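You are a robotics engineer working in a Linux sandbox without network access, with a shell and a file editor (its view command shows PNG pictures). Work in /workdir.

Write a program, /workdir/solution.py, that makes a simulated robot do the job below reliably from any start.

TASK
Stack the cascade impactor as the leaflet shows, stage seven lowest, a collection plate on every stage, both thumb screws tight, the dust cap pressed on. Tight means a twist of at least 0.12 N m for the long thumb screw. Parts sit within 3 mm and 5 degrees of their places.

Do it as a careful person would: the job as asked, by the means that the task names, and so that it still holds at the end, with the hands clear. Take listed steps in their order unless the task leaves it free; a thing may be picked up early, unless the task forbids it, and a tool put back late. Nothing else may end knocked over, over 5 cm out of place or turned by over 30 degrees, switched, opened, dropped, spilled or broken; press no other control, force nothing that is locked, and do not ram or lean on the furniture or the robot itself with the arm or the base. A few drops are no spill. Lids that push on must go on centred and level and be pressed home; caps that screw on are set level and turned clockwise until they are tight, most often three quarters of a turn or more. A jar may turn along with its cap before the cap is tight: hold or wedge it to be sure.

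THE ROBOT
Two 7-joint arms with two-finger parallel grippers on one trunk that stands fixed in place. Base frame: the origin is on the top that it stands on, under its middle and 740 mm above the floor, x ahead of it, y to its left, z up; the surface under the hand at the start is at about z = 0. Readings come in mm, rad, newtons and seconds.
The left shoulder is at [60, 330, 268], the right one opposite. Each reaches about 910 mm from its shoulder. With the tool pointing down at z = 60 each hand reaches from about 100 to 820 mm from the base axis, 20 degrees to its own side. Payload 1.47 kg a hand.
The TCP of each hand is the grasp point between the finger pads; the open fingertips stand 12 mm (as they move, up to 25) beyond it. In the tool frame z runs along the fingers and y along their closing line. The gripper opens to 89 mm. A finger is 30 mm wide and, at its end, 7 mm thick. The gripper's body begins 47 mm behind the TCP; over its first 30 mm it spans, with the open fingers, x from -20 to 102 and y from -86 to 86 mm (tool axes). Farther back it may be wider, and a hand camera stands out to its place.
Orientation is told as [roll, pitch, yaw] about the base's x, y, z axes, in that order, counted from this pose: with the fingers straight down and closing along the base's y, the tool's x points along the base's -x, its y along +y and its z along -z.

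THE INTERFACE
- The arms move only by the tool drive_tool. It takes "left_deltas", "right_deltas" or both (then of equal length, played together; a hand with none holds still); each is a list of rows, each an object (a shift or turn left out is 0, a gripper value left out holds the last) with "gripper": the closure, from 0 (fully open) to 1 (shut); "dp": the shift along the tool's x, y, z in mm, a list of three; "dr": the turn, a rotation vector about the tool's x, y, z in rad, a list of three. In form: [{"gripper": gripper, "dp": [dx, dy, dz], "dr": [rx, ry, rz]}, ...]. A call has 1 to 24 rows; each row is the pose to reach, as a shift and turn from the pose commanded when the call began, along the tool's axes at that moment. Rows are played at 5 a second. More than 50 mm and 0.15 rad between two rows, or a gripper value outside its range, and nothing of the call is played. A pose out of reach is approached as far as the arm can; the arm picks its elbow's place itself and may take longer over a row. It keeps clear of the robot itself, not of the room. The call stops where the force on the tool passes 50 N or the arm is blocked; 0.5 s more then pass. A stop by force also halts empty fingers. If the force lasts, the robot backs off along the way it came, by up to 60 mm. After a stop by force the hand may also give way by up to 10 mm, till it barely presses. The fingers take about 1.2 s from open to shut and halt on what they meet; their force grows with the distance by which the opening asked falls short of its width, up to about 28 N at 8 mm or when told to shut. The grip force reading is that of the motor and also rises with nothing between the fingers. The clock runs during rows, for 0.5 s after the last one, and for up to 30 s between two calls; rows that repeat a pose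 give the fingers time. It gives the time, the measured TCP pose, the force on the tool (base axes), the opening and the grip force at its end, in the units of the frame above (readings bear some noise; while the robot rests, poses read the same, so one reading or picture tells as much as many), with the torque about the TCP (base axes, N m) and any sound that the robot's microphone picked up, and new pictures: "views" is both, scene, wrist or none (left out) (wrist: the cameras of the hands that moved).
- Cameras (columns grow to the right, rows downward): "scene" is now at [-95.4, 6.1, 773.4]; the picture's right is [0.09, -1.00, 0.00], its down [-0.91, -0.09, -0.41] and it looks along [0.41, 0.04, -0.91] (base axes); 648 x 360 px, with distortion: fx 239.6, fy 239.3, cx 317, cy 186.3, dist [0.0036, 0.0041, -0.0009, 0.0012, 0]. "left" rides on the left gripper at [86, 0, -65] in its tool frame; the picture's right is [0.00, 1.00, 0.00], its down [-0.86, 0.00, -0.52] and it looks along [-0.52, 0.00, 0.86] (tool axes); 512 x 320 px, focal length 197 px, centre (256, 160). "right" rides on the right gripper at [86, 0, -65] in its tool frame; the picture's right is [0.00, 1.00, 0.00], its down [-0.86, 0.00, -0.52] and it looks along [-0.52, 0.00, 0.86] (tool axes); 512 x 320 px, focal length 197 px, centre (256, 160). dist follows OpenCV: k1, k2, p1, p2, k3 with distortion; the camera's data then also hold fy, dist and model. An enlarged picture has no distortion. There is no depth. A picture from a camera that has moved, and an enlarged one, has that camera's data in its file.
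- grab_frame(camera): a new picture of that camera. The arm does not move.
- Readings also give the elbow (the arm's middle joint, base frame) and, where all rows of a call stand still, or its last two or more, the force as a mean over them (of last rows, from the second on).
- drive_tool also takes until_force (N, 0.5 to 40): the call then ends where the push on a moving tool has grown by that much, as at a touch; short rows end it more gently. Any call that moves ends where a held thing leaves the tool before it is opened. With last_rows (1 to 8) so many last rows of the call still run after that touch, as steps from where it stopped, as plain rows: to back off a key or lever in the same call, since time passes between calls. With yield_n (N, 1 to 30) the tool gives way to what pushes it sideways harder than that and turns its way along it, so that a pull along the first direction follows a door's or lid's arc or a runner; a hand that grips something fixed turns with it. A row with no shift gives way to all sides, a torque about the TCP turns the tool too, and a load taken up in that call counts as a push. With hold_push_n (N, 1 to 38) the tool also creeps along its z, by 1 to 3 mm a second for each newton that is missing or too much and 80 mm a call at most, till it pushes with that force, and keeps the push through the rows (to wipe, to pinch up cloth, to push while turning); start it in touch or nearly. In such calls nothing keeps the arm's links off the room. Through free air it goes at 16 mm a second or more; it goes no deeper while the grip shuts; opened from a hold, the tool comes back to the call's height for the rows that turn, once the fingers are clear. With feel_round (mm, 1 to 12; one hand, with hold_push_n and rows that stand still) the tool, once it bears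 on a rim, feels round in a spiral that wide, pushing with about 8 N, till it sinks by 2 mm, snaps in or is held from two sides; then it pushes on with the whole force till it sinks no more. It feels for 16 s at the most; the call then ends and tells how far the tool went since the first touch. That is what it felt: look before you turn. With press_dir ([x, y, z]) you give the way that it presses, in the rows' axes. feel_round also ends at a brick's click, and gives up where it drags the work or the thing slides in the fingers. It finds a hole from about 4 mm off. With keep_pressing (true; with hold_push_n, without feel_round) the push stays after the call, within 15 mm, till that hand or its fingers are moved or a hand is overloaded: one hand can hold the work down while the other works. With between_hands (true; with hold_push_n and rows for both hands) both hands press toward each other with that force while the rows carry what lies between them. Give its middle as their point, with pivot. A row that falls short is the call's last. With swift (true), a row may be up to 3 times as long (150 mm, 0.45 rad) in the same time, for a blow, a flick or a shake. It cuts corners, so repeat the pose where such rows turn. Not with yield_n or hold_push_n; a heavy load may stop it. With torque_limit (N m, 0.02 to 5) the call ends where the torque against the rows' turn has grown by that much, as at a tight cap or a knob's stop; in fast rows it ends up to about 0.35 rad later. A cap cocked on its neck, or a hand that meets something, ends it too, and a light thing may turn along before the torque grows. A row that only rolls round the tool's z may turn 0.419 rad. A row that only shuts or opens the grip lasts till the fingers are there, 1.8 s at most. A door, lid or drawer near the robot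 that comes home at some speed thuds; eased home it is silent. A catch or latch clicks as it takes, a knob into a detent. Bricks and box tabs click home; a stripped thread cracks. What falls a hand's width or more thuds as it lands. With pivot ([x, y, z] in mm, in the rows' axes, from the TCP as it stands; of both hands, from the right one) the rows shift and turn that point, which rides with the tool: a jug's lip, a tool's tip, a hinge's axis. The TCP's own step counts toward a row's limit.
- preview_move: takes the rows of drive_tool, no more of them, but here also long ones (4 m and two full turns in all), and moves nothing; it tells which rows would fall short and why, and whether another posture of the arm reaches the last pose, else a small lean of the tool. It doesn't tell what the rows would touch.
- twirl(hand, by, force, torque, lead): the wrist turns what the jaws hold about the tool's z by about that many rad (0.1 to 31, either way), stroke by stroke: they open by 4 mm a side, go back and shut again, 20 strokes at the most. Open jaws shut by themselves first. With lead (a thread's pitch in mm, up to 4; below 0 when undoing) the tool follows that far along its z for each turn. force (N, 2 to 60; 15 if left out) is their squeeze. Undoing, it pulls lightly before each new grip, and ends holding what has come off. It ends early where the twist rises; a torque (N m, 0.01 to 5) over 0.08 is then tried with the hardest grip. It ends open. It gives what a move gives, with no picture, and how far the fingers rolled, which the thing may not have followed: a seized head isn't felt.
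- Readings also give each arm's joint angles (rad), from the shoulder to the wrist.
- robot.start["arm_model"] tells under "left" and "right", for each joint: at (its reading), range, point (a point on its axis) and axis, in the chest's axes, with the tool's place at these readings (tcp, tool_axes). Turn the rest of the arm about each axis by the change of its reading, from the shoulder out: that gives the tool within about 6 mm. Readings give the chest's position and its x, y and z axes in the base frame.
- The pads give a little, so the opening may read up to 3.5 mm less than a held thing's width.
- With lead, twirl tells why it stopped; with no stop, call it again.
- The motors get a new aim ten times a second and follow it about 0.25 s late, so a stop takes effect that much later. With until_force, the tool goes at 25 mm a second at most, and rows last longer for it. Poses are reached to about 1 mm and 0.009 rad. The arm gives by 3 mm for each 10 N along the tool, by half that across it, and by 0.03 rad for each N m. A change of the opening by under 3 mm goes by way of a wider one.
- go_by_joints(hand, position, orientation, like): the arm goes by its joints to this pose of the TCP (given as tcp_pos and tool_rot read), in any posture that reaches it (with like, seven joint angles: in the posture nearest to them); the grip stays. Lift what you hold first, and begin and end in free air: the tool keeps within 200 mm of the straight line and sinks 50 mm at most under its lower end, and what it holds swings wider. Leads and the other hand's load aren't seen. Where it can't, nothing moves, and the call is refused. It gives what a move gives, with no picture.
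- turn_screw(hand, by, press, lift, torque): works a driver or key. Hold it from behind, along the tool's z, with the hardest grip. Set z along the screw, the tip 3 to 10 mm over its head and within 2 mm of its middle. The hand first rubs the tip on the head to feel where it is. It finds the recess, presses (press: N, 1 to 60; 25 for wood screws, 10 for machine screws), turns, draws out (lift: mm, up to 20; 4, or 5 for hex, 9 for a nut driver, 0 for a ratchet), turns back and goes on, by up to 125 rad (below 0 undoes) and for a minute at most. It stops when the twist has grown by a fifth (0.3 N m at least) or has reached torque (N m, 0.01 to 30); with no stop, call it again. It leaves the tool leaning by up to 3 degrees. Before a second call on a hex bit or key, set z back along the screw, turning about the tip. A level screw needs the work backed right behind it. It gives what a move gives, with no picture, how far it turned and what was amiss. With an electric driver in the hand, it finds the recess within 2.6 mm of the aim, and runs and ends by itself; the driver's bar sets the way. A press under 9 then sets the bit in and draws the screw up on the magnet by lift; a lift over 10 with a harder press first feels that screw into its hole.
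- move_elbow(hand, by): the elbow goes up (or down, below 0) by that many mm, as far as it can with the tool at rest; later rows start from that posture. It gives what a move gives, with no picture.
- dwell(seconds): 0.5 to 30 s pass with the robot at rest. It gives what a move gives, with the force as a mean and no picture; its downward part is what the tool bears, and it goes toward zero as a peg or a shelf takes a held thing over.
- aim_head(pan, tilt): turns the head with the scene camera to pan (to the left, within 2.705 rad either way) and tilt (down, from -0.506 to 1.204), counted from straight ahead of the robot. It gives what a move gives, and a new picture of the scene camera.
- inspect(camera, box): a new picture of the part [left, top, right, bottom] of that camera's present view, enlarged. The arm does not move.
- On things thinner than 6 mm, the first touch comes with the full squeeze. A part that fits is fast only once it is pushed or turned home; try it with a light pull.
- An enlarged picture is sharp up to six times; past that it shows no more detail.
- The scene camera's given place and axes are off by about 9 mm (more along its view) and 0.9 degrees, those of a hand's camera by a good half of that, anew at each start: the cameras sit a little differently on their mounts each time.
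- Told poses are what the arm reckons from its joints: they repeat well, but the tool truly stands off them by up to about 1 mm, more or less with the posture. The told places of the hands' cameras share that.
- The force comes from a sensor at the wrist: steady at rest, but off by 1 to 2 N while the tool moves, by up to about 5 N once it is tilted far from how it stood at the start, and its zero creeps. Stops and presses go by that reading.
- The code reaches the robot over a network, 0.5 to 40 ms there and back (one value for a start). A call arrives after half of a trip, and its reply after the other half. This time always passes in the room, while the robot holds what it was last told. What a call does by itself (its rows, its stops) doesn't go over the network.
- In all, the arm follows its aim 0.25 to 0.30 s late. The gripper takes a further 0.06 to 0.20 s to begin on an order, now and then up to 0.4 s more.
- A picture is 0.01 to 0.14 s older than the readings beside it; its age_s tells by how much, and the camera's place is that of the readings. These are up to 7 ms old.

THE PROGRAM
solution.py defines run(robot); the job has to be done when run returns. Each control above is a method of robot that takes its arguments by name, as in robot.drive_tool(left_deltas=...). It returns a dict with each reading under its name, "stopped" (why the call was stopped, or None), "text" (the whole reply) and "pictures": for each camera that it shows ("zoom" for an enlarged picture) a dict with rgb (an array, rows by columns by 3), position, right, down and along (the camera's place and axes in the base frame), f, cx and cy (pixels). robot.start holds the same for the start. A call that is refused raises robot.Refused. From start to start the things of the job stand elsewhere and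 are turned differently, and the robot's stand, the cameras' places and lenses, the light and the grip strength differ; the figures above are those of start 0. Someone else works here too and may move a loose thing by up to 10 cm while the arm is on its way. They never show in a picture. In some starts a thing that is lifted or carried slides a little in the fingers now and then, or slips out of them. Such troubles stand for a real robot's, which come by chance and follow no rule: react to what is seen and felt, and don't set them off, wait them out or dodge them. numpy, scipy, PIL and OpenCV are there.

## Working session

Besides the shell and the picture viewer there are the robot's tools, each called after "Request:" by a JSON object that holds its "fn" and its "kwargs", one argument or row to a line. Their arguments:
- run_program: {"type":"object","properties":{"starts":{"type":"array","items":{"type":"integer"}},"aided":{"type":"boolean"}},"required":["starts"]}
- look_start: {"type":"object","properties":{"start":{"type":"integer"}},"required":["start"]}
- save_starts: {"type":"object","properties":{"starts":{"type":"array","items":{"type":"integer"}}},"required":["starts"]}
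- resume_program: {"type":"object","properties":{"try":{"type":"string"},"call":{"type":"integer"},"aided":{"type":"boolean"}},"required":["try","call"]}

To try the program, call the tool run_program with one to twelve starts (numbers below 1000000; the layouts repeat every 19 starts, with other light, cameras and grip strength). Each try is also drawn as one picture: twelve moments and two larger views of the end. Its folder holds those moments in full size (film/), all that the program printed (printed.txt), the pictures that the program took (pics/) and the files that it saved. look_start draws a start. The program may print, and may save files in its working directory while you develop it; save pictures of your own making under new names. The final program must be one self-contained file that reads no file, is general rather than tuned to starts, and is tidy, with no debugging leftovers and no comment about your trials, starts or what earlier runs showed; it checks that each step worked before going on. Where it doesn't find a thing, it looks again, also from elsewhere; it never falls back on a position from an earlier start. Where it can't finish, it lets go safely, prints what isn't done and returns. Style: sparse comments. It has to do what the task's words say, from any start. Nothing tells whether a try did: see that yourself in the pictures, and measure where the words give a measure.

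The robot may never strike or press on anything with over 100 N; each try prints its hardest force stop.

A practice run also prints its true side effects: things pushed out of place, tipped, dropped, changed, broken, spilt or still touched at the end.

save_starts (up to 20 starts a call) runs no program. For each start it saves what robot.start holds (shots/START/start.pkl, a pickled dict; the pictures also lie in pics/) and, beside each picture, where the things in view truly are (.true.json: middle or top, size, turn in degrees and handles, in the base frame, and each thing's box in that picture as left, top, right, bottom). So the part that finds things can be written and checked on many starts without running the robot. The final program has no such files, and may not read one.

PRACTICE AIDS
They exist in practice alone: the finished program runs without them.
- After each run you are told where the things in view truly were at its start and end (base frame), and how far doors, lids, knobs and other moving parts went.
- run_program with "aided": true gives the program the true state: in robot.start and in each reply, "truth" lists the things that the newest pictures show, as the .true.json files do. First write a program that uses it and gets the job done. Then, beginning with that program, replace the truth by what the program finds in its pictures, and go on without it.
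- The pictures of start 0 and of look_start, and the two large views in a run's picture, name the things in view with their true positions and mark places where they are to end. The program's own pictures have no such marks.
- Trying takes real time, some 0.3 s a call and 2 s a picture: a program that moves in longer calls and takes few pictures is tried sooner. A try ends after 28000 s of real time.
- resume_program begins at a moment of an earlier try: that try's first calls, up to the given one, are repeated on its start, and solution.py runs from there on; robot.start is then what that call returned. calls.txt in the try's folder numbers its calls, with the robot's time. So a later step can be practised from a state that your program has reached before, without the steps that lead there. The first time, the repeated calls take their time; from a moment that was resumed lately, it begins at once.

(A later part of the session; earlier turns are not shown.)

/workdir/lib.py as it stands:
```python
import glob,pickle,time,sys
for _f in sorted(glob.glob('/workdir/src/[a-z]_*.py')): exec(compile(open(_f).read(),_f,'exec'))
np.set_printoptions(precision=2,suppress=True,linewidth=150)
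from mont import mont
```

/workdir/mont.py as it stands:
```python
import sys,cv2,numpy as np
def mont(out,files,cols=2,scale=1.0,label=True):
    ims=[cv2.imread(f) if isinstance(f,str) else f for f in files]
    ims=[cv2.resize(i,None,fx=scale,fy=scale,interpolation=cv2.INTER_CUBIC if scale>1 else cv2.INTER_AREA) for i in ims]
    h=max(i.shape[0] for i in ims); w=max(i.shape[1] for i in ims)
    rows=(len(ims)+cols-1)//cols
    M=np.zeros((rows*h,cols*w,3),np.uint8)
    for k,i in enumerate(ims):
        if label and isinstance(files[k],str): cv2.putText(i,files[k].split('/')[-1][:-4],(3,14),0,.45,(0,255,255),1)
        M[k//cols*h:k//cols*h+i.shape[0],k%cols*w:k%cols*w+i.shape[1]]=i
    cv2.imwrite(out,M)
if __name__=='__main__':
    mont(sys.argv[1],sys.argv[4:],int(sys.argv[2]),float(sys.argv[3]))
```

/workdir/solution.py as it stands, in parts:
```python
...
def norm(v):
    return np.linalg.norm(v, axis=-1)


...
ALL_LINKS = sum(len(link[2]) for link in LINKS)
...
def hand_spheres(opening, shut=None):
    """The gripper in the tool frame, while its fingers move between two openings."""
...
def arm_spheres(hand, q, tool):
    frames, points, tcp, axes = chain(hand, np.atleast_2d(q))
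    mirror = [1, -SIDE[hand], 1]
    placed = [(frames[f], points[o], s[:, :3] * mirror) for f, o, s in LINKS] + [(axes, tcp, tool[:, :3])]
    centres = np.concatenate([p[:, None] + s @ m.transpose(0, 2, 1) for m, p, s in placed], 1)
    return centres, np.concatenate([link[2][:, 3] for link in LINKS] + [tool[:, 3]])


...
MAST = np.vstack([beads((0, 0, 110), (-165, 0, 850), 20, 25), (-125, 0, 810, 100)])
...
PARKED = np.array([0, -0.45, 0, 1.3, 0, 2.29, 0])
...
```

View /workdir/tmp/m.png

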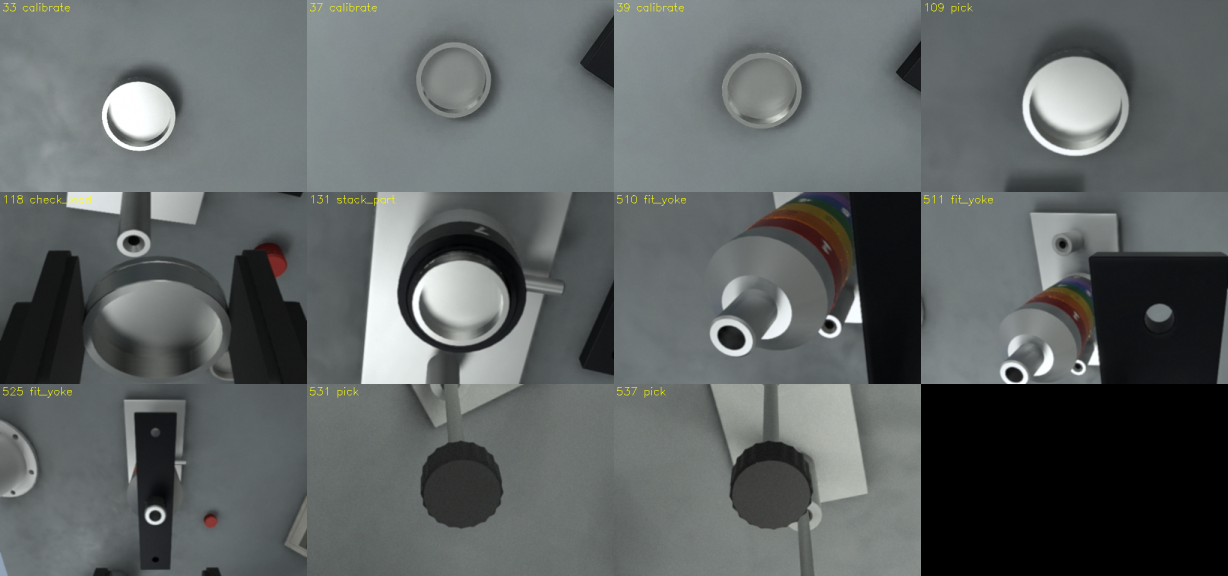

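```bash
cd /workdir; cat > t14.py <<'E'
from lib import *
def parts(hand,q,q1,op=50):
    o='left' if hand=='right' else 'right'
    c,r=arm_spheres(hand,np.array(q),hand_spheres(op));c=c[0]
    oc,orr=arm_spheres(o,PARKED+q1*np.eye(7)[0],hand_spheres(89));oc=oc[0]
    D=norm(c[:,None]-oc)-r[:,None]-orr;i,j=np.unravel_index(D.argmin(),D.shape)
    M=norm(c[:,None]-MAST[:,:3])-r[:,None]-MAST[:,3];k,l=np.unravel_index(M.argmin(),M.shape)
    print('other %.0f'%D.min(),i-ALL_LINKS,c[i].round(),oc[j].round(),'mast %.0f'%M.min(),c[k].round(),r[k])
parts('right',[1.57,.4,-.12,1.77,.06,.97,1.95],1.34,67)
parts('right',[1.62,.4,-.18,1.77,.08,.97,.1],1.73,67)
parts('right',[1.1,.43,.42,1.77,-.21,.99,-2.85],1.73,67)
parts('right',[.92,.51,.66,1.73,-.35,1.03,2.75],1.35,67)
parts('left',[1.2,.15,.51,2.15,-.1,.86,.2],2.68)
parts('left',[1.46,.28,.14,1.84,-.04,1.02,-.74],1.3)
E
python3 t14.py; grep -E "seen yellow" runs/014_start82/debug.txt; grep -n "probe\|def run" -A0 runs/008_start15/solution.py | head; cat runs/008_start15/printed.txt | cut -c1-220 | head -24
```

```text
other 25 22 [140. 269. 241.] [ 60. 330. 237.] mast 113 [ 94.   4. 493.] 42.0
other 14 22 [ 81. 243. 243.] [ 60. 330. 237.] mast 110 [ 90.   4. 494.] 42.0
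other 15 12 [ 80. 241. 239.] [ 60. 330. 237.] mast 144 [125.  65. 447.] 42.0
other 20 -1 [114. 238. 237.] [ 60. 330. 237.] mast 157 [137.  72. 443.] 42.0
other 48 0 [   0. -227.  212.] [  60. -330.  206.] mast 42 [ 15. -68. 387.] 39.0
other -28 0 [  -9. -270.  250.] [ -17. -309.  268.] mast 82 [ 59. -42. 479.] 42.0
282 seen yellow stage left [  -1.27 -142.4     0.  ] ('yellow stage', array([  -0.21, -143.95,    0.09]), 0.71) cost 0.83 [ 1.29  0.4   0.4   2.21 -0.28  0.57 -1.76]
103:def probe(b,h,centre,az,z,yaw,r0,step):
--
114:def run(robot):
J right [300, -400, 350] [-0.28 -0.77 -0.    2.33 -0.    1.59  0.36] -> [-0.281, -0.773, -0.002, 2.33, -0.003, 1.585, 0.363] None 3.9 []
J left [350, 300, 300] [ 0.14 -0.65 -0.03  2.4  -0.02  1.39  0.12] -> [0.131, -0.654, -0.021, 2.407, -0.012, 1.384, 0.115] None 7.5 []
J left [200, 20, 480] [ 1.45 -1.14 -0.33  2.57  0.1   0.72  2.68] -> [1.031, -1.052, -0.108, 2.536, 0.606, 0.848, 2.293] None 10.7 []
J right [ 525.2 -330.   557.4] [ 0.  -0.3  0.   1.6  0.   1.3  0. ] -> [-0.01, -0.297, 0.01, 1.595, 0.0, 1.302, -0.003] None 12.2 []
J right [ 554.5 -330.   779.4] [ 0.  -0.1  0.   1.   0.   1.2  0. ] -> [-0.01, -0.098, 0.007, 0.998, 0.005, 1.203, -0.003] None 13.7 []
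J right [ 425.9 -330.   978.7] [ 0.   -0.1   0.    0.6   0.    1.07  0.  ] -> [-0.01, -0.099, 0.003, 0.597, 0.01, 1.073, -0.007] None 14.9 []
J right [ 314.9 -592.5  978.7] [-0.8  -0.1   0.    0.6   0.    1.07  0.  ] -> [-0.766, -0.096, -0.031, 0.592, 0.0, 1.075, -0.005] None 16.5 []
J right [ 157.9 -682.6  978.7] [-1.3  -0.1   0.    0.6   0.    1.07  0.  ] -> [-1.246, -0.103, -0.037, 0.604, -0.019, 1.068, 0.005] None 18.0 []
J right [ 381.1 -505.4  978.7] [-0.5  -0.1   0.    0.6   0.    1.07  0.  ] -> [-0.559, -0.094, 0.042, 0.59, 0.016, 1.077, -0.007] None 19.8 []
J right [ 409.6 -438.1  978.7] [-0.3  -0.1   0.    0.6   0.    1.07  1.57] -> [-0.56, -0.098, 0.183, 0.59, 0.087, 1.077, 1.548] None 22.3 []
J right [ 418.  -440.7  210.7] [-0.3  -0.3   0.    2.4   0.    1.04  0.  ] -> [-0.293, -0.302, -0.009, 2.403, 0.0, 1.035, 0.002] None 25.1 []
J right [ 405.2 -184.1  210.7] [ 0.4  -0.3   0.    2.4   0.    1.04  0.  ] -> [0.384, -0.3, 0.019, 2.402, 0.002, 1.038, 0.002] None 28.4 []
```

```bash
cd /workdir && ls && wc -l src/*.py dev/*.py && cat build.py && cat src/a_geometry.py
```

```text
build.py
chk.py
data.py
dev
exp_common.py
kin0.py
lib.py
lib0.py
mont.py
pics
runs
shots
solution.py
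src
start0
t1.py
t10.py
t11.py
t12.py
t13.py
t14.py
t2.py
t3.py
t4.py
t5.py
t6.py
t7.py
t8.py
t9.py
tmp
vw.py
  307 src/a_geometry.py
   97 src/b_parts.py
  297 src/c_vision.py
  153 src/d_arm.py
  237 src/e_bench.py
  233 src/f_handling.py
   97 src/g_job.py
   12 dev/first.py
   41 dev/hooks.py
   26 dev/survey.py
 1500 total
import sys,glob,base64,zlib
parts=sorted(glob.glob('/workdir/src/[a-z]_*.py'))
s=''.join(open(p).read().rstrip('\n')+'\n' for p in parts)
for extra in sys.argv[1:]:
    if extra.endswith('.pkl'): s+='\nimport base64,zlib\nSTATE=pickle.loads(zlib.decompress(base64.b64decode(%r)))\n'%base64.b64encode(zlib.compress(open(extra,'rb').read()))
    else: s+='\n\n'+open(extra).read()
open('/workdir/solution.py','w').write(s)
compile(s,'solution.py','exec')
print(len(s.split('\n')),'lines')
"""Assembles the cascade impactor of the leaflet. Lengths are in mm, angles in rad."""
import cv2
import numpy as np
from scipy.optimize import least_squares, minimize
from scipy.sparse.csgraph import dijkstra
from scipy.spatial.transform import Rotation


class Trouble(Exception):
    """A step did not work."""


class Blocked(Trouble):
    """There is no clear way."""


# ---------------------------------------------------------------- geometry

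UP = np.array([0.0, 0.0, 1.0])
DOWN = np.diag([-1.0, 1.0, -1.0])


def wrap(angle, period=2 * np.pi):
    return (angle + period / 2) % period - period / 2


def norm(v):
    return np.linalg.norm(v, axis=-1)


def unit(v):
    return v / np.maximum(norm(v), 1e-9)[..., None]


def apart(a, b):
    return norm(np.subtract(a, b)[..., :2])


def bearing(v):
    return np.arctan2(v[1], v[0])


def heading(angle):
    return np.stack([np.cos(angle), np.sin(angle), np.zeros_like(angle)], -1)


def turn(axis, angle):
    angle = np.asarray(angle, float)
    i, j = (axis + 1) % 3, (axis + 2) % 3
    m = np.zeros(angle.shape + (3, 3))
    m[..., axis, axis] = 1
    m[..., i, i] = m[..., j, j] = np.cos(angle)
    m[..., j, i], m[..., i, j] = np.sin(angle), -np.sin(angle)
    return m


def spin(rotvec):
    return Rotation.from_rotvec(rotvec).as_matrix()


def rotvec(matrix):
    return Rotation.from_matrix(matrix).as_rotvec()


def down(yaw, lean=0.0):
    return turn(2, yaw) @ DOWN @ turn(1, lean)


def grid(*axes):
    return np.stack(np.meshgrid(*axes, indexing='ij'), -1).reshape(-1, len(axes))


def beads(a, b, radius, pitch=None):
    """Spheres (x, y, z, r) strung from a to b."""
    count = int(np.ceil(norm(np.subtract(b, a)) / (pitch or radius))) + 1
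    return np.c_[np.linspace(a, b, count), np.full(count, radius)]


# ---------------------------------------------------------------- the arms' shape

SIDE = {'left': 1, 'right': -1}
UPPER_ARM = np.array([52.5, 0.0, 293.0])
FOREARM = np.array([-77.5, 0.0, 342.5])
WRIST_TO_TCP = np.array([-76.0, 0.0, 246.8])
FLANGE = np.diag([-1.0, -1.0, 1.0])
JOINT_LOW = np.array([-3.054, -2.024, -3.054, -0.052, -3.054, -1.658, -3.054])
JOINT_HIGH = np.array([3.054, 2.059, 3.054, 3.159, 3.054, 3.106, 3.054])
FULL_OPENING = 89.0
CAMERA_PLACE = np.array([86.2, 0.0, -65.3])
CAMERA_TILT = 0.5436
CAMERA_AXES = turn(1, -CAMERA_TILT) @ turn(2, np.pi / 2)

# (joint frame, origin: shoulder, elbow or wrist, spheres) of the right arm; the left is its mirror image
LINKS = [
    (0, 0, beads((0, 0, -250), (0, 0, 0), 48, 32)),
    (1, 0, beads((0, 80, 0), (0, 80, 135), 49)),
    (1, 0, beads((0, 15, 120), (0, 0, 210), 50)),
    (2, 0, beads((25, 5, 255), (52, 15, 293), 48)),
    (3, 1, beads((0, -75, 0), (-77, -70, 125), 44)),
    (3, 1, beads((-77, -10, 120), (-77, 0, 235), 42)),
    (4, 2, beads((0, -45, -65), (0, -55, 0), 34)),
    (5, 2, beads((0, 0, 0), (-38, 0, 0), 39)),
    (5, 2, beads((-76, 0, 0), (-76, 0, 150), 39)),
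]
COLUMN = len(LINKS[0][2])
INNER_LINKS = sum(len(link[2]) for link in LINKS[:4])
OUTER_LINKS = sum(len(link[2]) for link in LINKS[:6])
ALL_LINKS = sum(len(link[2]) for link in LINKS)


def shoulder(hand):
    return np.array([60.0, 330.0 * SIDE[hand], 268.0])


def joint_signs(hand):
    return np.where(np.arange(7) % 2, 1, -SIDE[hand])


def fingertip(opening):
    """How far the fingertips stand beyond the TCP."""
    return np.sqrt(55.0 ** 2 - (opening / 2 - 9) ** 2) - 30


def hand_spheres(opening, shut=None):
    """The gripper in the tool frame, while its fingers move between two openings."""
    half = opening / 2
    tip = fingertip(opening if shut is None else shut)
    spheres = [(84, 0, -72, 23), (50, 0, -82, 22), (0, 0, -72, 26)]
    for s in (1, -1):
        spheres += [(x, s * (half + 4), tip - 4, 4.5) for x in (-11, 0, 11)]
        spheres += [(x, s * (half + 7), tip - z, 7.5) for x in (-8, 8) for z in (18, 34)]
        spheres += [(0, s * (half + 15), tip - 54, 16), (0, s * (half + 22), -62, 20), (0, s * 42, -98, 28)]
    return np.array(spheres, float)


def chain(hand, q):
    """Joint frames, the (shoulder, elbow, wrist) points, the TCP and the tool axes."""
    q = np.asarray(q) * joint_signs(hand)
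    frames = [turn(2, q[..., 0])]
    for k in range(1, 7):
        frames.append(frames[-1] @ turn(1 if k % 2 else 2, q[..., k]))
    elbow = shoulder(hand) + frames[2] @ UPPER_ARM
    wrist = elbow + frames[3] @ FOREARM
    points = (np.broadcast_to(shoulder(hand), elbow.shape), elbow, wrist)
    return frames, points, wrist + frames[5] @ WRIST_TO_TCP, frames[6] @ FLANGE


def tool_pose(hand, q):
    return chain(hand, q)[2:]


def arm_spheres(hand, q, tool):
    frames, points, tcp, axes = chain(hand, np.atleast_2d(q))
    mirror = [1, -SIDE[hand], 1]
    placed = [(frames[f], points[o], s[:, :3] * mirror) for f, o, s in LINKS] + [(axes, tcp, tool[:, :3])]
    centres = np.concatenate([p[:, None] + s @ m.transpose(0, 2, 1) for m, p, s in placed], 1)
    return centres, np.concatenate([link[2][:, 3] for link in LINKS] + [tool[:, 3]])


def joint_room(q):
    return np.minimum(q - JOINT_LOW, JOINT_HIGH - q).min(-1)


def postures(hand, tcp, axes):
    """Joint angles that put the tool at a pose, sampled along the last joint."""
    q7 = np.arange(-3, 3.001, 0.05)
    r6 = axes @ FLANGE @ turn(2, -q7)
    reach = tcp - r6 @ WRIST_TO_TCP - shoulder(hand)
    a, b = norm(UPPER_ARM), norm(FOREARM)
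    bend = (norm(reach) ** 2 - a * a - b * b) / (2 * a * b)
    q4 = np.arcsin(UPPER_ARM[0] / a) - np.arcsin(FOREARM[0] / b) + np.arccos(np.clip(bend, -1, 1))
    folded = UPPER_ARM + turn(1, q4) @ FOREARM
    slant = np.arctan2(folded[:, 0], folded[:, 2])
    reach = unit(reach)
    along = (reach * r6[:, :, 1]).sum(1)
    across = r6[:, :, 1] - along[:, None] * reach
    share = -along / np.tan(q4 - slant) / np.maximum(norm(across), 1e-9)
    ok = (np.abs(bend) < 0.985) & (np.abs(share) < 1)
    q7, r6, reach, q4, slant, across, share = (v[ok] for v in (q7, r6, reach, q4, slant, unit(across), share))
    found = []
    for way in (1, -1):
        out = share[:, None] * across + way * np.sqrt(1 - share ** 2)[:, None] * np.cross(reach, across)
        r3 = np.stack([out, np.cross(reach, out), reach], 2) @ turn(1, -slant)
        wrist = (r3 @ turn(1, q4)).transpose(0, 2, 1) @ r6
        q1, q3 = np.arctan2(r3[:, 1, 2], r3[:, 0, 2]), np.arctan2(r3[:, 2, 1], -r3[:, 2, 0])
        q2 = np.arccos(np.clip(r3[:, 2, 2], -1, 1))
        rest = [q4, np.arctan2(-wrist[:, 0, 1], wrist[:, 1, 1]), np.arctan2(-wrist[:, 2, 0], wrist[:, 2, 2]), q7]
        found += [np.stack([q1, q2, q3] + rest, 1), np.stack([wrap(q1 + np.pi), -q2, wrap(q3 + np.pi)] + rest, 1)]
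    q = np.vstack(found) * joint_signs(hand)
    return q[joint_room(q) > 0.04]


def follow(hand, q, tcp, axes):
    """Where postures end up when the tool goes straight to a pose, and whether they get there."""
    for _ in range(12):
        frames, points, at, now = chain(hand, q)
        error = np.c_[(tcp - at) / 300, rotvec(axes @ now.transpose(0, 2, 1))]
        size = norm(error)
        if size.max() < 2e-3:
            break
        pivots = np.stack([points[o] for o in (0, 0, 0, 1, 2, 2)] + [at], 1)
        about = np.stack([m[:, :, 1 if k % 2 else 2] for k, m in enumerate(frames)], 1) * joint_signs(hand)[:, None]
        rates = np.concatenate([np.cross(about, at[:, None] - pivots) / 300, about], 2)
        step = error * np.minimum(1, 0.12 / np.maximum(size, 1e-9))[:, None]
        q = q + (rates @ np.linalg.solve(rates.transpose(0, 2, 1) @ rates + 1e-3 * np.eye(6), step[..., None]))[..., 0]
    return q, (size < 5e-3) & (joint_room(q) > 0.03) & (q[:, 3] > 0.6)


def awkwardness(q):
    twist = q[:, 2] * np.maximum(np.abs(np.sin(q[:, 1])), 0.4)
    stretched = np.maximum(1.2 - q[:, 3], 0)
    cramped = np.maximum(0.2 - joint_room(q), 0)
    return twist ** 2 + 0.5 * q[:, 4] ** 2 + 0.06 * q[:, 6] ** 2 + 6 * stretched ** 2 + 8 * cramped


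# ---------------------------------------------------------------- keeping clear

def block(at, top, radius=0.0, half=(0.0, 0.0), yaw=0.0, foot=-50.0):
    """An upright obstacle: a rectangle grown by a radius."""
    return [at[0], at[1], np.cos(yaw), np.sin(yaw), half[0], half[1], radius, foot, top]


def block_distance(points, blocks):
    x, y, c, s, a, b, radius, foot, top = np.array(blocks, np.float32).T
    points = np.asarray(points, np.float32)
    dx, dy, z = points[..., :1] - x, points[..., 1:2] - y, points[..., 2:]
    u, v = np.abs(c * dx + s * dy) - a, np.abs(c * dy - s * dx) - b
    beside = np.sqrt(np.maximum(u, 0) ** 2 + np.maximum(v, 0) ** 2) + np.minimum(np.maximum(u, v), 0) - radius
    over = np.maximum(z - top, foot - z)
    inside = np.minimum(np.maximum(beside, over), 0)
    return (np.sqrt(np.maximum(beside, 0) ** 2 + np.maximum(over, 0) ** 2) + inside).min(-1)


def sphere_gap(a, a_radii, b, b_radii):
    squares = (a * a).sum(-1)[..., None] + (b * b).sum(-1)[..., None, :] - 2 * a @ b.swapaxes(-1, -2)
    return (np.sqrt(np.maximum(squares, 0)) - a_radii[:, None] - b_radii).min((-1, -2))


MAST = np.vstack([beads((0, 0, 110), (-165, 0, 850), 20, 25), (-125, 0, 810, 100)])
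MAST_FOOT = [block((0, 0), 58, 49), block((0, 0), 100, 42), block((-15, 0), 115, 5, (80, 22), 0, 85)]
ARM_FEET = [b for hand in SIDE for b in (block(shoulder(hand), 14, 64),
                                         block(shoulder(hand) - [60, 0, 0], 50, 10, (30, 18)))]


class Space:
    """What one arm, with the spheres of its hand and load, has to keep clear of."""

    def __init__(self, hand, tool, blocks, spheres):
        self.hand, self.tool, self.blocks, self.spheres = hand, tool, blocks, spheres

    def clearance(self, q):
        centres, radii = arm_spheres(self.hand, q, self.tool)
        moving, moving_radii = centres[:, COLUMN:], radii[COLUMN:]
        gaps = [
            (block_distance(moving, self.blocks) - moving_radii).min(1),
            (centres[:, COLUMN:ALL_LINKS + 2, 2] - radii[COLUMN:ALL_LINKS + 2]).min(1) - 8,
            sphere_gap(moving, moving_radii, self.spheres[:, :3], self.spheres[:, 3]) - 6,
            sphere_gap(centres[:, OUTER_LINKS:], radii[OUTER_LINKS:], centres[:, :INNER_LINKS], radii[:INNER_LINKS]) - 8,
        ]
        return np.min(gaps, 0)

    def between(self, a, b):
        return np.linspace(a, b, int(np.abs(b - a) @ [6, 6, 4, 5, 2, 3, 1] / 0.25) + 3)

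    def route(self, start, goal):
        """Postures that lead from start to goal by straight, clear joint moves."""
        ends = np.array([start, goal])
        margins = np.minimum(self.clearance(ends) - 2, 20)
        tcp, axes = tool_pose(self.hand, ends)
        floor = tcp[:, 2].min() - 25

        def passable(a, b):
            q = self.between(a, b)
            at = tool_pose(self.hand, q)[0]
            wanted = np.minimum((margins + np.maximum(norm(q[:, None] - ends) - 0.3, 0) * 20).min(1), 18)
            return at[:, 2].min() > floor and all(
                np.all(self.clearance(q[k::3]) > wanted[k::3]) for k in range(3))

        if passable(start, goal):
            return [goal]
        nodes = [ends, ends * [1, 0, 0, 0, 0, 0, 1] + [0, -0.6, 0, 1.9, 0, 1.85, 0]]
        for rise in (70, 160, 280):
            raised, reached = follow(self.hand, ends, tcp + rise * UP, axes)
            nodes.append(raised[reached])
        nodes = np.vstack(nodes)
        chance = np.random.default_rng(0)
        mixed = nodes[chance.integers(len(nodes), size=(2, 90))].mean(0) + chance.normal(0, 0.3, (90, 7))
        extra = np.vstack([nodes[2:], mixed])
        useful = (joint_room(extra) > 0.05) & (self.clearance(extra) > margins.min()) & (extra[:, 3] > 0.7)
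        nodes = np.vstack([ends, extra[useful]])
        costs = norm((nodes[:, None] - nodes) * [1, 1, 1, 1, 0.6, 0.6, 0.2]) + 0.25
        checked = set()
        for _ in range(400):
            previous = dijkstra(costs, indices=1, return_predecessors=True)[1]
            if previous[0] < 0:
                break
            path = [0]
            while path[-1] != 1:
                path.append(previous[path[-1]])
            for a, b in zip(path, path[1:]):
                if (a, b) not in checked and not passable(nodes[a], nodes[b]):
                    costs[a, b] = costs[b, a] = 0
                    break
                checked.add((a, b))
            else:
                return list(nodes[path[1:]])
        raise Blocked(f'no clear way for the {self.hand} arm')
```

```bash
cd /workdir && cat src/b_parts.py src/c_vision.py
```

```text
# ---------------------------------------------------------------- the parts
# An outline is an array of edge points, each with its place, its direction and the way that it faces.

def ring(radius, z, at=0.0, outward=False):
    out = heading(np.linspace(0, 2 * np.pi, int(2.5 * radius) + 16, endpoint=False) + radius)
    return np.stack([radius * out + [at, 0, z], np.cross(UP, out), out if outward else 0 * out + UP], 1)


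def line(a, b, facing=UP, pitch=3.0):
    points = np.linspace(a, b, int(norm(np.subtract(b, a)) / pitch) + 3)[1:-1]
    return np.stack([points, 0 * points + unit(np.subtract(b, a)), 0 * points + facing], 1)


def rectangle(a, b, z, outward=False, pitch=3.0):
    corners = np.array([[a, b, z], [-a, b, z], [-a, -b, z], [a, -b, z], [a, b, z]], float)
    return np.vstack([line(p, q, np.cross(unit(q - p), UP) if outward else UP, pitch)
                      for p, q in zip(corners, corners[1:])])


def spigot(z):
    return np.vstack([ring(27.9, z), ring(21.1, z + 4), ring(23, z + 4), ring(24, z + 3.3), ring(20.2, z + 3.3)])


class Kind:
    def __init__(self, name, width, height, bite, outline, length=None):
        self.name, self.width, self.height, self.length = name, width, height, length or width
        self.bite = bite  # height of the fingertips over the part's foot
        self.outline = np.vstack(outline)
        self.held_outline = self.outline

    def spheres(self):
        if self is SCREW:
            return beads(4 * UP, SHANK * UP, 4, 12)
        if self is YOKE:
            return np.c_[grid(np.linspace(-68, 68, 7), [-10, 10], [6]), np.full(14, 6)]
        return np.c_[(self.width / 2 - 5) * heading(np.arange(8) * np.pi / 4) + 5 * UP, np.full(8, 5)]


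SEAT_HEIGHT, STAGE_PITCH, LUG_HEIGHT, CONE_SHOULDER = 34.0, 18.0, 2.0, 32.0
POST_SPAN, POST_HEIGHT, SHANK, STAND_FLOOR, STAND_HEIGHT = 60.0, 75.0, 141.0, 8.0, 60.0
STAGE_ORDER = ['black', 'purple', 'blue', 'green', 'yellow', 'orange', 'red']
HUES = {'red': 0, 'orange': 24, 'yellow': 48, 'green': 138, 'blue': 218, 'purple': 272}

POSTS = np.vstack([ring(r, z, s * POST_SPAN) for s in (1, -1) for r, z in ((8.9, 75), (5.9, 75), (3.15, 72))])
BASE = Kind('base', 90, 75, 16, [spigot(SEAT_HEIGHT), POSTS, rectangle(85, 45, 12, pitch=5)], 170)
STAGE = Kind('stage', 56, 22, 3.5, [spigot(STAGE_PITCH), ring(28, 0.6, outward=True)])
PLATE = Kind('plate', 39, 10, 3.5, [ring(19.5, 10), ring(17, 10), ring(19.3, 0.5, outward=True)])
FILTER = Kind('filter', 39, 10, 3.5, [ring(19.5, 10), ring(19.3, 0.5, outward=True)])
CONE = Kind('cone', 56, 62, 3.5, [ring(27.9, 18), ring(15, 32), ring(8.9, 60.8), ring(8, 62), ring(5.4, 62),
                                  ring(28, 0.6, outward=True)])
YOKE = Kind('yoke', 32, 11, 2.5, [rectangle(74, 16, 11), rectangle(74, 16, 0, True), ring(9.8, 11),
                                  ring(3.6, 11, POST_SPAN), ring(3.6, 11, -POST_SPAN)], 148)
SCREW = Kind('screw', 24, 155, 143.5, [ring(11.7, 155), ring(11.7, SHANK, outward=True)])
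CAP = Kind('cap', 24, 15, 4, [ring(10.4, 15), ring(11.9, 13.5), ring(11.9, 0.3, outward=True)])


class Thing:
    """A part on the table, by the middle of its foot."""

    def __init__(self, kind, at, yaw=0.0, colour=None, score=0.0):
        self.kind, self.at, self.yaw, self.colour, self.score = kind, np.array(at, float), yaw, colour, score
        self.rough = self.relayed = False
        self.filter_votes = {FILTER: 1, PLATE: -1}.get(kind, 0)

    @property
    def name(self):
        return f'{self.colour} {self.kind.name}' if self.colour else self.kind.name

    def blocks(self):
        at, kind = self.at, self.kind
        grown = 8.0 if self.rough and kind.height > 70 else 0.0
        if kind is BASE:
            posts = [block(at + s * POST_SPAN * heading(self.yaw), POST_HEIGHT, 9 + grown) for s in (1, -1)]
            return posts + [block(at, 12, grown, (85, 45), self.yaw), block(at, SEAT_HEIGHT + 4, 28 + grown),
                            block(at, 27, 4 + grown, (0, 46), self.yaw)]
        if kind is YOKE:
            return [block(at, at[2] + kind.height, grown, (74, 16), self.yaw)]
        if kind is CONE:
            return [block(at, at[2] + top, radius) for top, radius in ((19, 28), (26, 22), (32, 15), (62, 9))]
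        return [block(at, at[2] + kind.height, kind.width / 2 + grown)]

    def resembles(self, other):
        return self.name == other.name or {self.kind, other.kind} == {PLATE, FILTER}

    def outranks(self, earlier):
        """Whether this sighting is to be believed over an earlier one at the same place."""
        if self.resembles(earlier):
            return True
        weight, earlier_weight = (t.score * t.kind.length * (0.6 if t.rough else 1) for t in (self, earlier))
        return weight > earlier_weight


def overlap(a, b, margin=-8.0):
    small, large = sorted((a, b), key=lambda thing: thing.kind.length)
    return block_distance(small.at * [1, 1, 0] - 20 * UP, large.blocks()) < small.kind.width / 2 + margin


# ---------------------------------------------------------------- pictures

def edge_field(image):
    """Edge strength relative to the local contrast, as a vector at twice the angle of the edge's normal."""
    smooth = cv2.GaussianBlur(image, (0, 0), 0.8)
    gx, gy = cv2.Sobel(smooth, -1, 1, 0) / 8, cv2.Sobel(smooth, -1, 0, 1) / 8
    xx, yy, xy = (gx * gx).sum(2), (gy * gy).sum(2), (gx * gy).sum(2)
    energy = xx + yy
    scale = cv2.dilate(energy, np.ones((5, 5))) + 4 * np.median(energy[::3, ::3]) + 0.3
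    return np.dstack([(xx - yy) / scale, 2 * xy / scale])


def lookup(image, uv, border=cv2.BORDER_CONSTANT):
    flat = np.clip(uv, -9999, 9999).astype(np.float32).reshape(-1, uv.shape[-2], 2)
    values = cv2.remap(image, flat, None, cv2.INTER_LINEAR, borderMode=border)
    return values.reshape(uv.shape[:-1] + image.shape[2:])


class View:
    def __init__(self, position, axes, f, centre, rgb):
        self.position, self.axes, self.f, self.centre = position, axes, f, np.array(centre)
        self.rgb = np.asarray(rgb, np.float32)
        self.size = np.array(self.rgb.shape[1::-1])
        self.fields = {}
        self.told = self.tool = None

    @classmethod
    def of(cls, picture):
        rgb, f, centre = picture['rgb'], picture['f'], (picture['cx'] - 0.5, picture['cy'] - 0.5)
        if 'dist' in picture:
            lens = np.array([[f, 0, centre[0]], [0, f, centre[1]], [0, 0, 1]])
            rgb = cv2.undistort(np.ascontiguousarray(rgb), lens, np.array(picture['dist'], float))
        axes = spin(rotvec(np.stack([picture[k] for k in ('right', 'down', 'along')], 1)))
        return cls(np.array(picture['position'], float), axes, f, centre, rgb)

    def pixels(self, points):
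        seen = (points - self.position) @ self.axes
        return seen[..., :2] / np.maximum(seen[..., 2:], 1) * self.f + self.centre

    def on_plane(self, uv, z):
        rays = np.insert((uv - self.centre) / self.f, 2, 1, -1) @ self.axes.T
        return self.position + rays * (z - self.position[2]) / np.minimum(rays[..., 2:], -0.05)

    def frames(self, points):
        uv = self.pixels(points)
        return np.all((uv > 1) & (uv < self.size - 2), -1)

    def grain(self, points):
        """The stretch of the table that a pixel covers."""
        steps = np.stack([self.pixels(points + e) - self.pixels(points) for e in np.eye(3)[:2]], -1)
        return np.maximum(np.abs(np.linalg.det(steps)), 1e-6) ** -0.5

    def colours(self, points):
        return lookup(self.rgb, self.pixels(points), cv2.BORDER_REPLICATE)

    def edges(self, blur=0):
        if blur not in self.fields:
            self.fields[blur] = cv2.GaussianBlur(self.edges(), (0, 0), blur) if blur else edge_field(self.rgb)
        return self.fields[blur]

    def match(self, outline, at, axes, blur=0):
        """How well an outline lies on edges, from about 0 to 1, for one pose or many."""
        seen_axes = (axes.swapaxes(-1, -2) @ self.axes).astype(np.float32)
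        outline = outline.astype(np.float32)
        points = outline[:, 0] @ seen_axes + ((at - self.position) @ self.axes).astype(np.float32)[..., None, :]
        ways = outline[:, 1] @ seen_axes
        flat = points[..., :2] / np.maximum(points[..., 2:], 1)
        dx, dy = np.moveaxis(ways[..., :2] - flat * ways[..., 2:], -1, 0)
        field = lookup(self.edges(blur), flat * self.f + self.centre.astype(np.float32))
        along = (field[..., 0] * (dy * dy - dx * dx) - 2 * field[..., 1] * dx * dy) / (dx * dx + dy * dy + 1e-9)
        return along.mean(-1)

    def facing(self, outline, at, axes):
        return outline[((self.position - at - outline[:, 0] @ axes.T) * (outline[:, 2] @ axes.T)).sum(1) > 0]

    def fit(self, outline, at, axes, across, depth=0.0, turns=(0, 0, 0), pivot=None):
        """The best (place, axes, match) of an outline within the given ranges, found from coarse to fine."""
        outline = self.facing(outline, at, axes)
        pivot = np.median(outline[:, 0, 2]) * UP if pivot is None else pivot
        ranges = np.r_[np.broadcast_to(across, 2), depth, turns]
        free = np.flatnonzero(ranges)

        def poses(values):
            x = np.zeros((len(values), 6))
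            x[:, free] = values
            middle = at + axes @ pivot + x[:, :2] @ axes[:, :2].T
            rays = self.position - middle
            turned = axes @ spin(x[:, 3:])
            return middle + rays * x[:, 2:3] / (rays @ axes[:, 2:]) - turned @ pivot, turned

        places, turned = poses(np.vstack([np.zeros(len(free)), np.eye(len(free)) * 1e-3]))
        uv = self.pixels(places[:, None] + outline[:, 0] @ turned.transpose(0, 2, 1))
        per_pixel = np.minimum(1e-3 / np.maximum(norm(uv[1:] - uv[0]).max(1), 1e-9), ranges[free])
        step = 1.0
        while np.prod(2 * np.round(ranges[free] / per_pixel / step) + 1) > 2500:
            step *= 1.2
        tried = grid(*[np.arange(-n, n + 1) for n in np.round(ranges[free] / per_pixel / step)]) * step
        around = grid(*[[-1, 0, 1]] * len(free))
        around = around[np.abs(around).sum(1) <= 2]
        while True:
            scores = self.match(outline[::2] if step > 2 else outline, *poses(tried * per_pixel), int(step / 1.7))
            best = tried[np.argsort(-scores)[:12 if step > 0.7 else 2]]
            if step < 0.1:
                place, turned = poses(best[:1] * per_pixel)
                return place[0], turned[0], float(scores.max())
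            step *= 0.7
            tried = (best[:, None] + around * step).reshape(-1, len(free))
            tried = tried[np.unique(np.round(tried / step), axis=0, return_index=True)[1]]
            tried = np.clip(np.vstack([best[:1], tried]), -ranges[free] / per_pixel, ranges[free] / per_pixel)


# ---------------------------------------------------------------- finding things

def shade(view, at, z, radii):
    """Colours on circles round a part's axis, relative to the table's colour."""
    around = heading(np.linspace(0, 2 * np.pi, 24, endpoint=False))
    own = view.colours(np.vstack([at * [1, 1, 0] + z * UP + r * around for r in radii]))
    table = view.colours(np.vstack([at * [1, 1, 0] + z * UP + (max(radii) + r) * around for r in (18, 25, 32)]))
    return own / np.maximum(np.median(table, 0), 1)


def colour_name(shades):
    hue, saturation, value = cv2.cvtColor(np.median(shades, 0).reshape(1, 1, 3), cv2.COLOR_RGB2HSV)[0, 0]
    if saturation > 0.33 and saturation * value > 0.2:
        return min(HUES, key=lambda name: abs(wrap(hue - HUES[name], 360)))
    return 'black' if value < 0.55 else 'grey'


def unbroken(view, outline, at, axes):
    """Whether every side of a round outline lies on edges."""
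    outline = view.facing(outline, at, axes)
    sides = bearing(outline[:, 0].T) % (2 * np.pi) // (np.pi / 3)
    return min(view.match(outline[sides == k], at, axes) for k in range(6)) > 0.12


def examine(view, kind, at, across, depth=0.0, yaw=None):
    """The thing with the shape of this kind that stands near a place, or None."""
    sweep = {BASE: np.pi / 2 if yaw is None else 0.1, YOKE: 0.1}.get(kind, 0)
    outline = FILTER.outline if kind is PLATE else kind.outline
    at, axes, score = view.fit(outline, at, turn(2, yaw or 0.0), across, depth, (0, 0, sweep))
    colour, right = None, False
    if kind is STAGE:
        colour = colour_name(shade(view, at, at[2] + 20, (19, 22, 25)))
        right = colour != 'grey' and score > 0.25
    elif kind in (PLATE, FILTER):
        face = shade(view, at, at[2] + 10, (5, 10, 14, 16)).mean(1)
        kind = FILTER if score > 0.48 and face.mean() > 1.25 and face.std() < 0.07 * face.mean() else PLATE
        if kind is PLATE:
            at, _, score = view.fit(PLATE.outline, at, axes, 3, depth)
        right = score > 0.3 and colour_name(shade(view, at, at[2] + 10, (5, 10, 18))) == 'grey'
    elif kind is CAP:
        right = score > 0.42 and colour_name(shade(view, at, at[2] + 15, (3, 7))) == 'red'
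    elif kind is SCREW:
        face = shade(view, at, at[2] + 155, (2, 5, 8)).mean(1)
        right = score > 0.42 and face.mean() < 0.7 and face.std() < 0.07 * face.mean()
    elif kind is CONE:
        bore = shade(view, at, at[2] + 62, (1, 2.5)).mean()
        right = score > 0.27 and bore < 0.8 and colour_name(shade(view, at, at[2] + 24, (20, 24))) == 'grey'
    elif kind is BASE:
        right = score > 0.29 and view.match(POSTS, at, axes) > 0.15
    elif kind is YOKE:
        right = score > 0.35
    if right and (kind in (CONE, BASE, YOKE) or unbroken(view, kind.outline, at, axes)):
        return Thing(kind, at, bearing(axes[:, 0]), colour, score)
    return None


def ring_peaks(field, radius):
    """Pixels round which edges form a circle of this radius, the clearest first."""
    v, u = np.mgrid[-int(radius) - 3:int(radius) + 4, -int(radius) - 3:int(radius) + 4]
    band = np.exp(-0.5 * ((np.hypot(u, v) - radius) / 0.7) ** 2)
    angle = 2 * np.arctan2(v, u)
    response = sum(cv2.filter2D(field[..., k], -1, band * wave(angle) / band.sum())
                   for k, wave in enumerate((np.cos, np.sin)))
    peaks = np.argwhere((response > 0.17) & (response == cv2.dilate(response, np.ones((13, 13)))))
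    return peaks[np.argsort(-response[tuple(peaks.T)])]


def legible(view, points, zoom=1):
    steep = apart(points, view.position) < 1.45 * view.position[2]
    return view.frames(points) & (view.grain(points) < 2.1 * zoom) & steep


def bare(view, at, radius):
    """Whether the table shows no edge round a place."""
    steps = np.arange(-radius, radius + 0.1, 1.5)
    patch = grid(steps, steps, [0.0]).reshape(len(steps), len(steps), 3)
    grey = cv2.GaussianBlur(np.log(view.colours(at * [1, 1, 0] + patch) + 10), (0, 0), 1)
    contrast = np.abs(grey - cv2.GaussianBlur(grey, (0, 0), 3)).max(2)
    return np.percentile(contrast[norm(patch) < radius], 98) < 0.03


def detect(view, in_sight, depth):
    """All parts that a picture shows; in_sight tells which points it can show at all."""
    cells = grid(np.arange(-330, 880, 30.0), np.arange(-930, 931, 30.0), [0.0])
    cells = cells[legible(view, cells)]
    if len(cells) < 4:
        return []
    pitch = float(np.clip(np.median(view.grain(cells)), 0.9, 1.4))
    xs, ys = (np.arange(cells[:, k].min() - 45, cells[:, k].max() + 45, pitch) for k in (0, 1))
    ground = grid(xs, ys, [0.0]).reshape(len(xs), len(ys), 3)
    flat = view.colours(ground)
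    field = edge_field(flat) * view.frames(ground)[..., None]
    guesses = []
    for kinds, radius, z in (([STAGE, CONE], 28, 18), ([STAGE], 22, 22), ([PLATE], 19.3, 10), ([CAP], 11.5, 14),
                             ([BASE], 22, 38), ([BASE], 28, 34), ([SCREW], 11.7, 163)):
        shrink = 1 - z / view.position[2]
        if shrink < 0.3:
            continue
        tops = view.position + (ground[tuple(ring_peaks(field, radius / shrink / pitch).T)] - view.position) * shrink
        for top in tops[in_sight(tops)][:25]:
            colour = colour_name(shade(view, top, z, (0.4 * radius, 0.75 * radius)))
            suits = {STAGE: colour != 'grey', CAP: colour == 'red', SCREW: shade(view, top, z, (3, 7)).mean() < 0.7}
            foot = top * [1, 1, 0]
            guesses += [(kind, foot + STAND_FLOOR * UP * (kind is SCREW), None) for kind in kinds
                        if suits.get(kind, colour == 'grey')]
    brightness = cv2.GaussianBlur(flat.max(2), (0, 0), 1)
    table = cv2.resize(cv2.medianBlur(brightness[::6, ::6].astype(np.uint8), 25), brightness.shape[::-1])
    for blob in cv2.findContours((brightness < 0.6 * table).astype(np.uint8), cv2.RETR_LIST, cv2.CHAIN_APPROX_NONE)[0]:
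        middle, (a, b), angle = cv2.minAreaRect(ground[blob[:, 0, 1], blob[:, 0, 0], :2].astype(np.float32))
        if 135 < max(a, b) < 175 and 26 < min(a, b) < 58:
            at = view.position + (np.r_[middle, 0] - view.position) * (1 - 5.5 / view.position[2])
            if in_sight(at[None])[0]:
                guesses.append((YOKE, at * [1, 1, 0], np.radians(angle + 90 * (b > a))))
    found = []
    for kind, at, yaw in guesses:
        if not any(thing.kind is kind and apart(thing.at, at) < 8 for thing in found):
            thing = examine(view, kind, at, 6, depth, yaw)
            if thing:
                top = thing.at + (at[2] + kind.height / 2) * UP if kind is not SCREW else thing.at + kind.height * UP
                level = view.on_plane(view.pixels(top), top[2] - thing.at[2] + at[2])
                thing.at = np.r_[level[:2], at[2]]
                found.append(thing)
    kept = []
    for thing in sorted(found, key=lambda t: -t.score * t.kind.width):
        if not any(overlap(thing, other) for other in kept):
            kept.append(thing)
    return [thing for thing in kept
            if view.frames(thing.at + thing.kind.outline[:, 0] @ turn(2, thing.yaw).T).mean() > 0.95]


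LEAFLET_HALF_WIDTH, LEAFLET_RUN, LEAFLET_HEIGHT, LEAFLET_FOOT, TABLE_DEPTH = 210.0, 140.0, 264.0, 190.0, 900.0


def find_leaflet(view):
    """The middle of the leaflet's front edge and the bearing in which it leans back, or None."""
    def sheet(across, up):
        return np.stack(np.broadcast_arrays(up * LEAFLET_RUN, across * LEAFLET_HALF_WIDTH, up * LEAFLET_HEIGHT), -1)

    grey = np.log(view.rgb.mean(2) + 10)
    ink = np.minimum(cv2.morphologyEx(grey, cv2.MORPH_BLACKHAT, np.ones((7, 7))), 0.3)
    ink = cv2.GaussianBlur(ink, (0, 0), 3)
    inside = sheet(*grid(np.linspace(-0.85, 0.85, 7), np.linspace(0.1, 0.8, 5)).T)
    beside = sheet(*np.vstack([grid([-1.2, 1.2], [0.1, 0.4, 0.8]), grid([-0.7, 0, 0.7], [-0.1, 1.15])]).T)
    places = grid(np.arange(150, 800, 15.0), np.arange(-550, 550, 15.0), [0.0])
    corners = sheet(np.array([-1, 1, 1, -1, -1]), np.array([0, 0, 1, 1, 0]))
    outline = np.vstack([line(a, b, (-1, 0, 0.5), 8) for a, b in zip(corners, corners[1:])])
    fits = []
    for yaw in np.arange(-1.4, 1.41, 0.1):
        on, off = (lookup(ink, view.pixels(places[:, None] + points @ turn(2, yaw).T)) for points in (inside, beside))
        printed = np.sqrt(on).mean(1) - 0.5 * np.sqrt(off).mean(1)
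        fits.append(view.fit(outline, places[printed.argmax()], turn(2, yaw), 70, 0, (0, 0, 0.08)))

    def merit(fit):
        paper, table = (lookup(grey, view.pixels(fit[0] + sheet(*np.vstack([
            grid(np.linspace(-1, 1, 20), [-out]), grid([-1 - out, 1 + out], np.linspace(0, 0.5, 8))]).T) @ fit[1].T))
            for out in (-0.02, 0.04))
        return fit[2] + np.clip(paper - table, 0, 0.25).mean()

    fits = sorted(fits, key=merit)[-8:]
    at, axes, score = max(fits + [view.fit(outline, *fit[:2], 25, 30, (0, 0, 0.12)) for fit in fits], key=merit)
    return (view.on_plane(view.pixels(at), 0), bearing(axes[:, 0])) if score > 0.22 else None


def leaflet_blocks(at, yaw):
    fronts = np.arange(8) / 8 * LEAFLET_RUN
    return [block(at + (front + LEAFLET_FOOT) / 2 * heading(yaw), (k + 1) / 8 * LEAFLET_HEIGHT, 8,
                  ((LEAFLET_FOOT - front) / 2, LEAFLET_HALF_WIDTH + 10), yaw) for k, front in enumerate(fronts)]


def find_wall(view, at, yaw):
    """A point and the bearing of the wall, from the dark ledge at the table's back behind the leaflet."""
    grey = np.log(view.rgb.mean(2) + 10)
    along = np.r_[-700:-250:15, 250:700:15][:, None]
    best = []
    for angle in yaw + np.arange(-0.22, 0.221, 0.015):
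        for distance in np.arange(200, 400, 5.0):
            ledge = at + distance * heading(angle) + along * heading(angle + np.pi / 2)
            front, dark, back = (lookup(grey, view.pixels(ledge + d * heading(angle)), cv2.BORDER_REPLICATE)
                                 for d in (-25, 0, 55))
            best.append((np.clip(np.minimum(front, back) - dark, 0, 0.3).mean(), distance, angle))
    score, distance, angle = max(best)
    if score < 0.04:
        distance, angle = 220, yaw
    return at + (distance + 10) * heading(angle), angle
```

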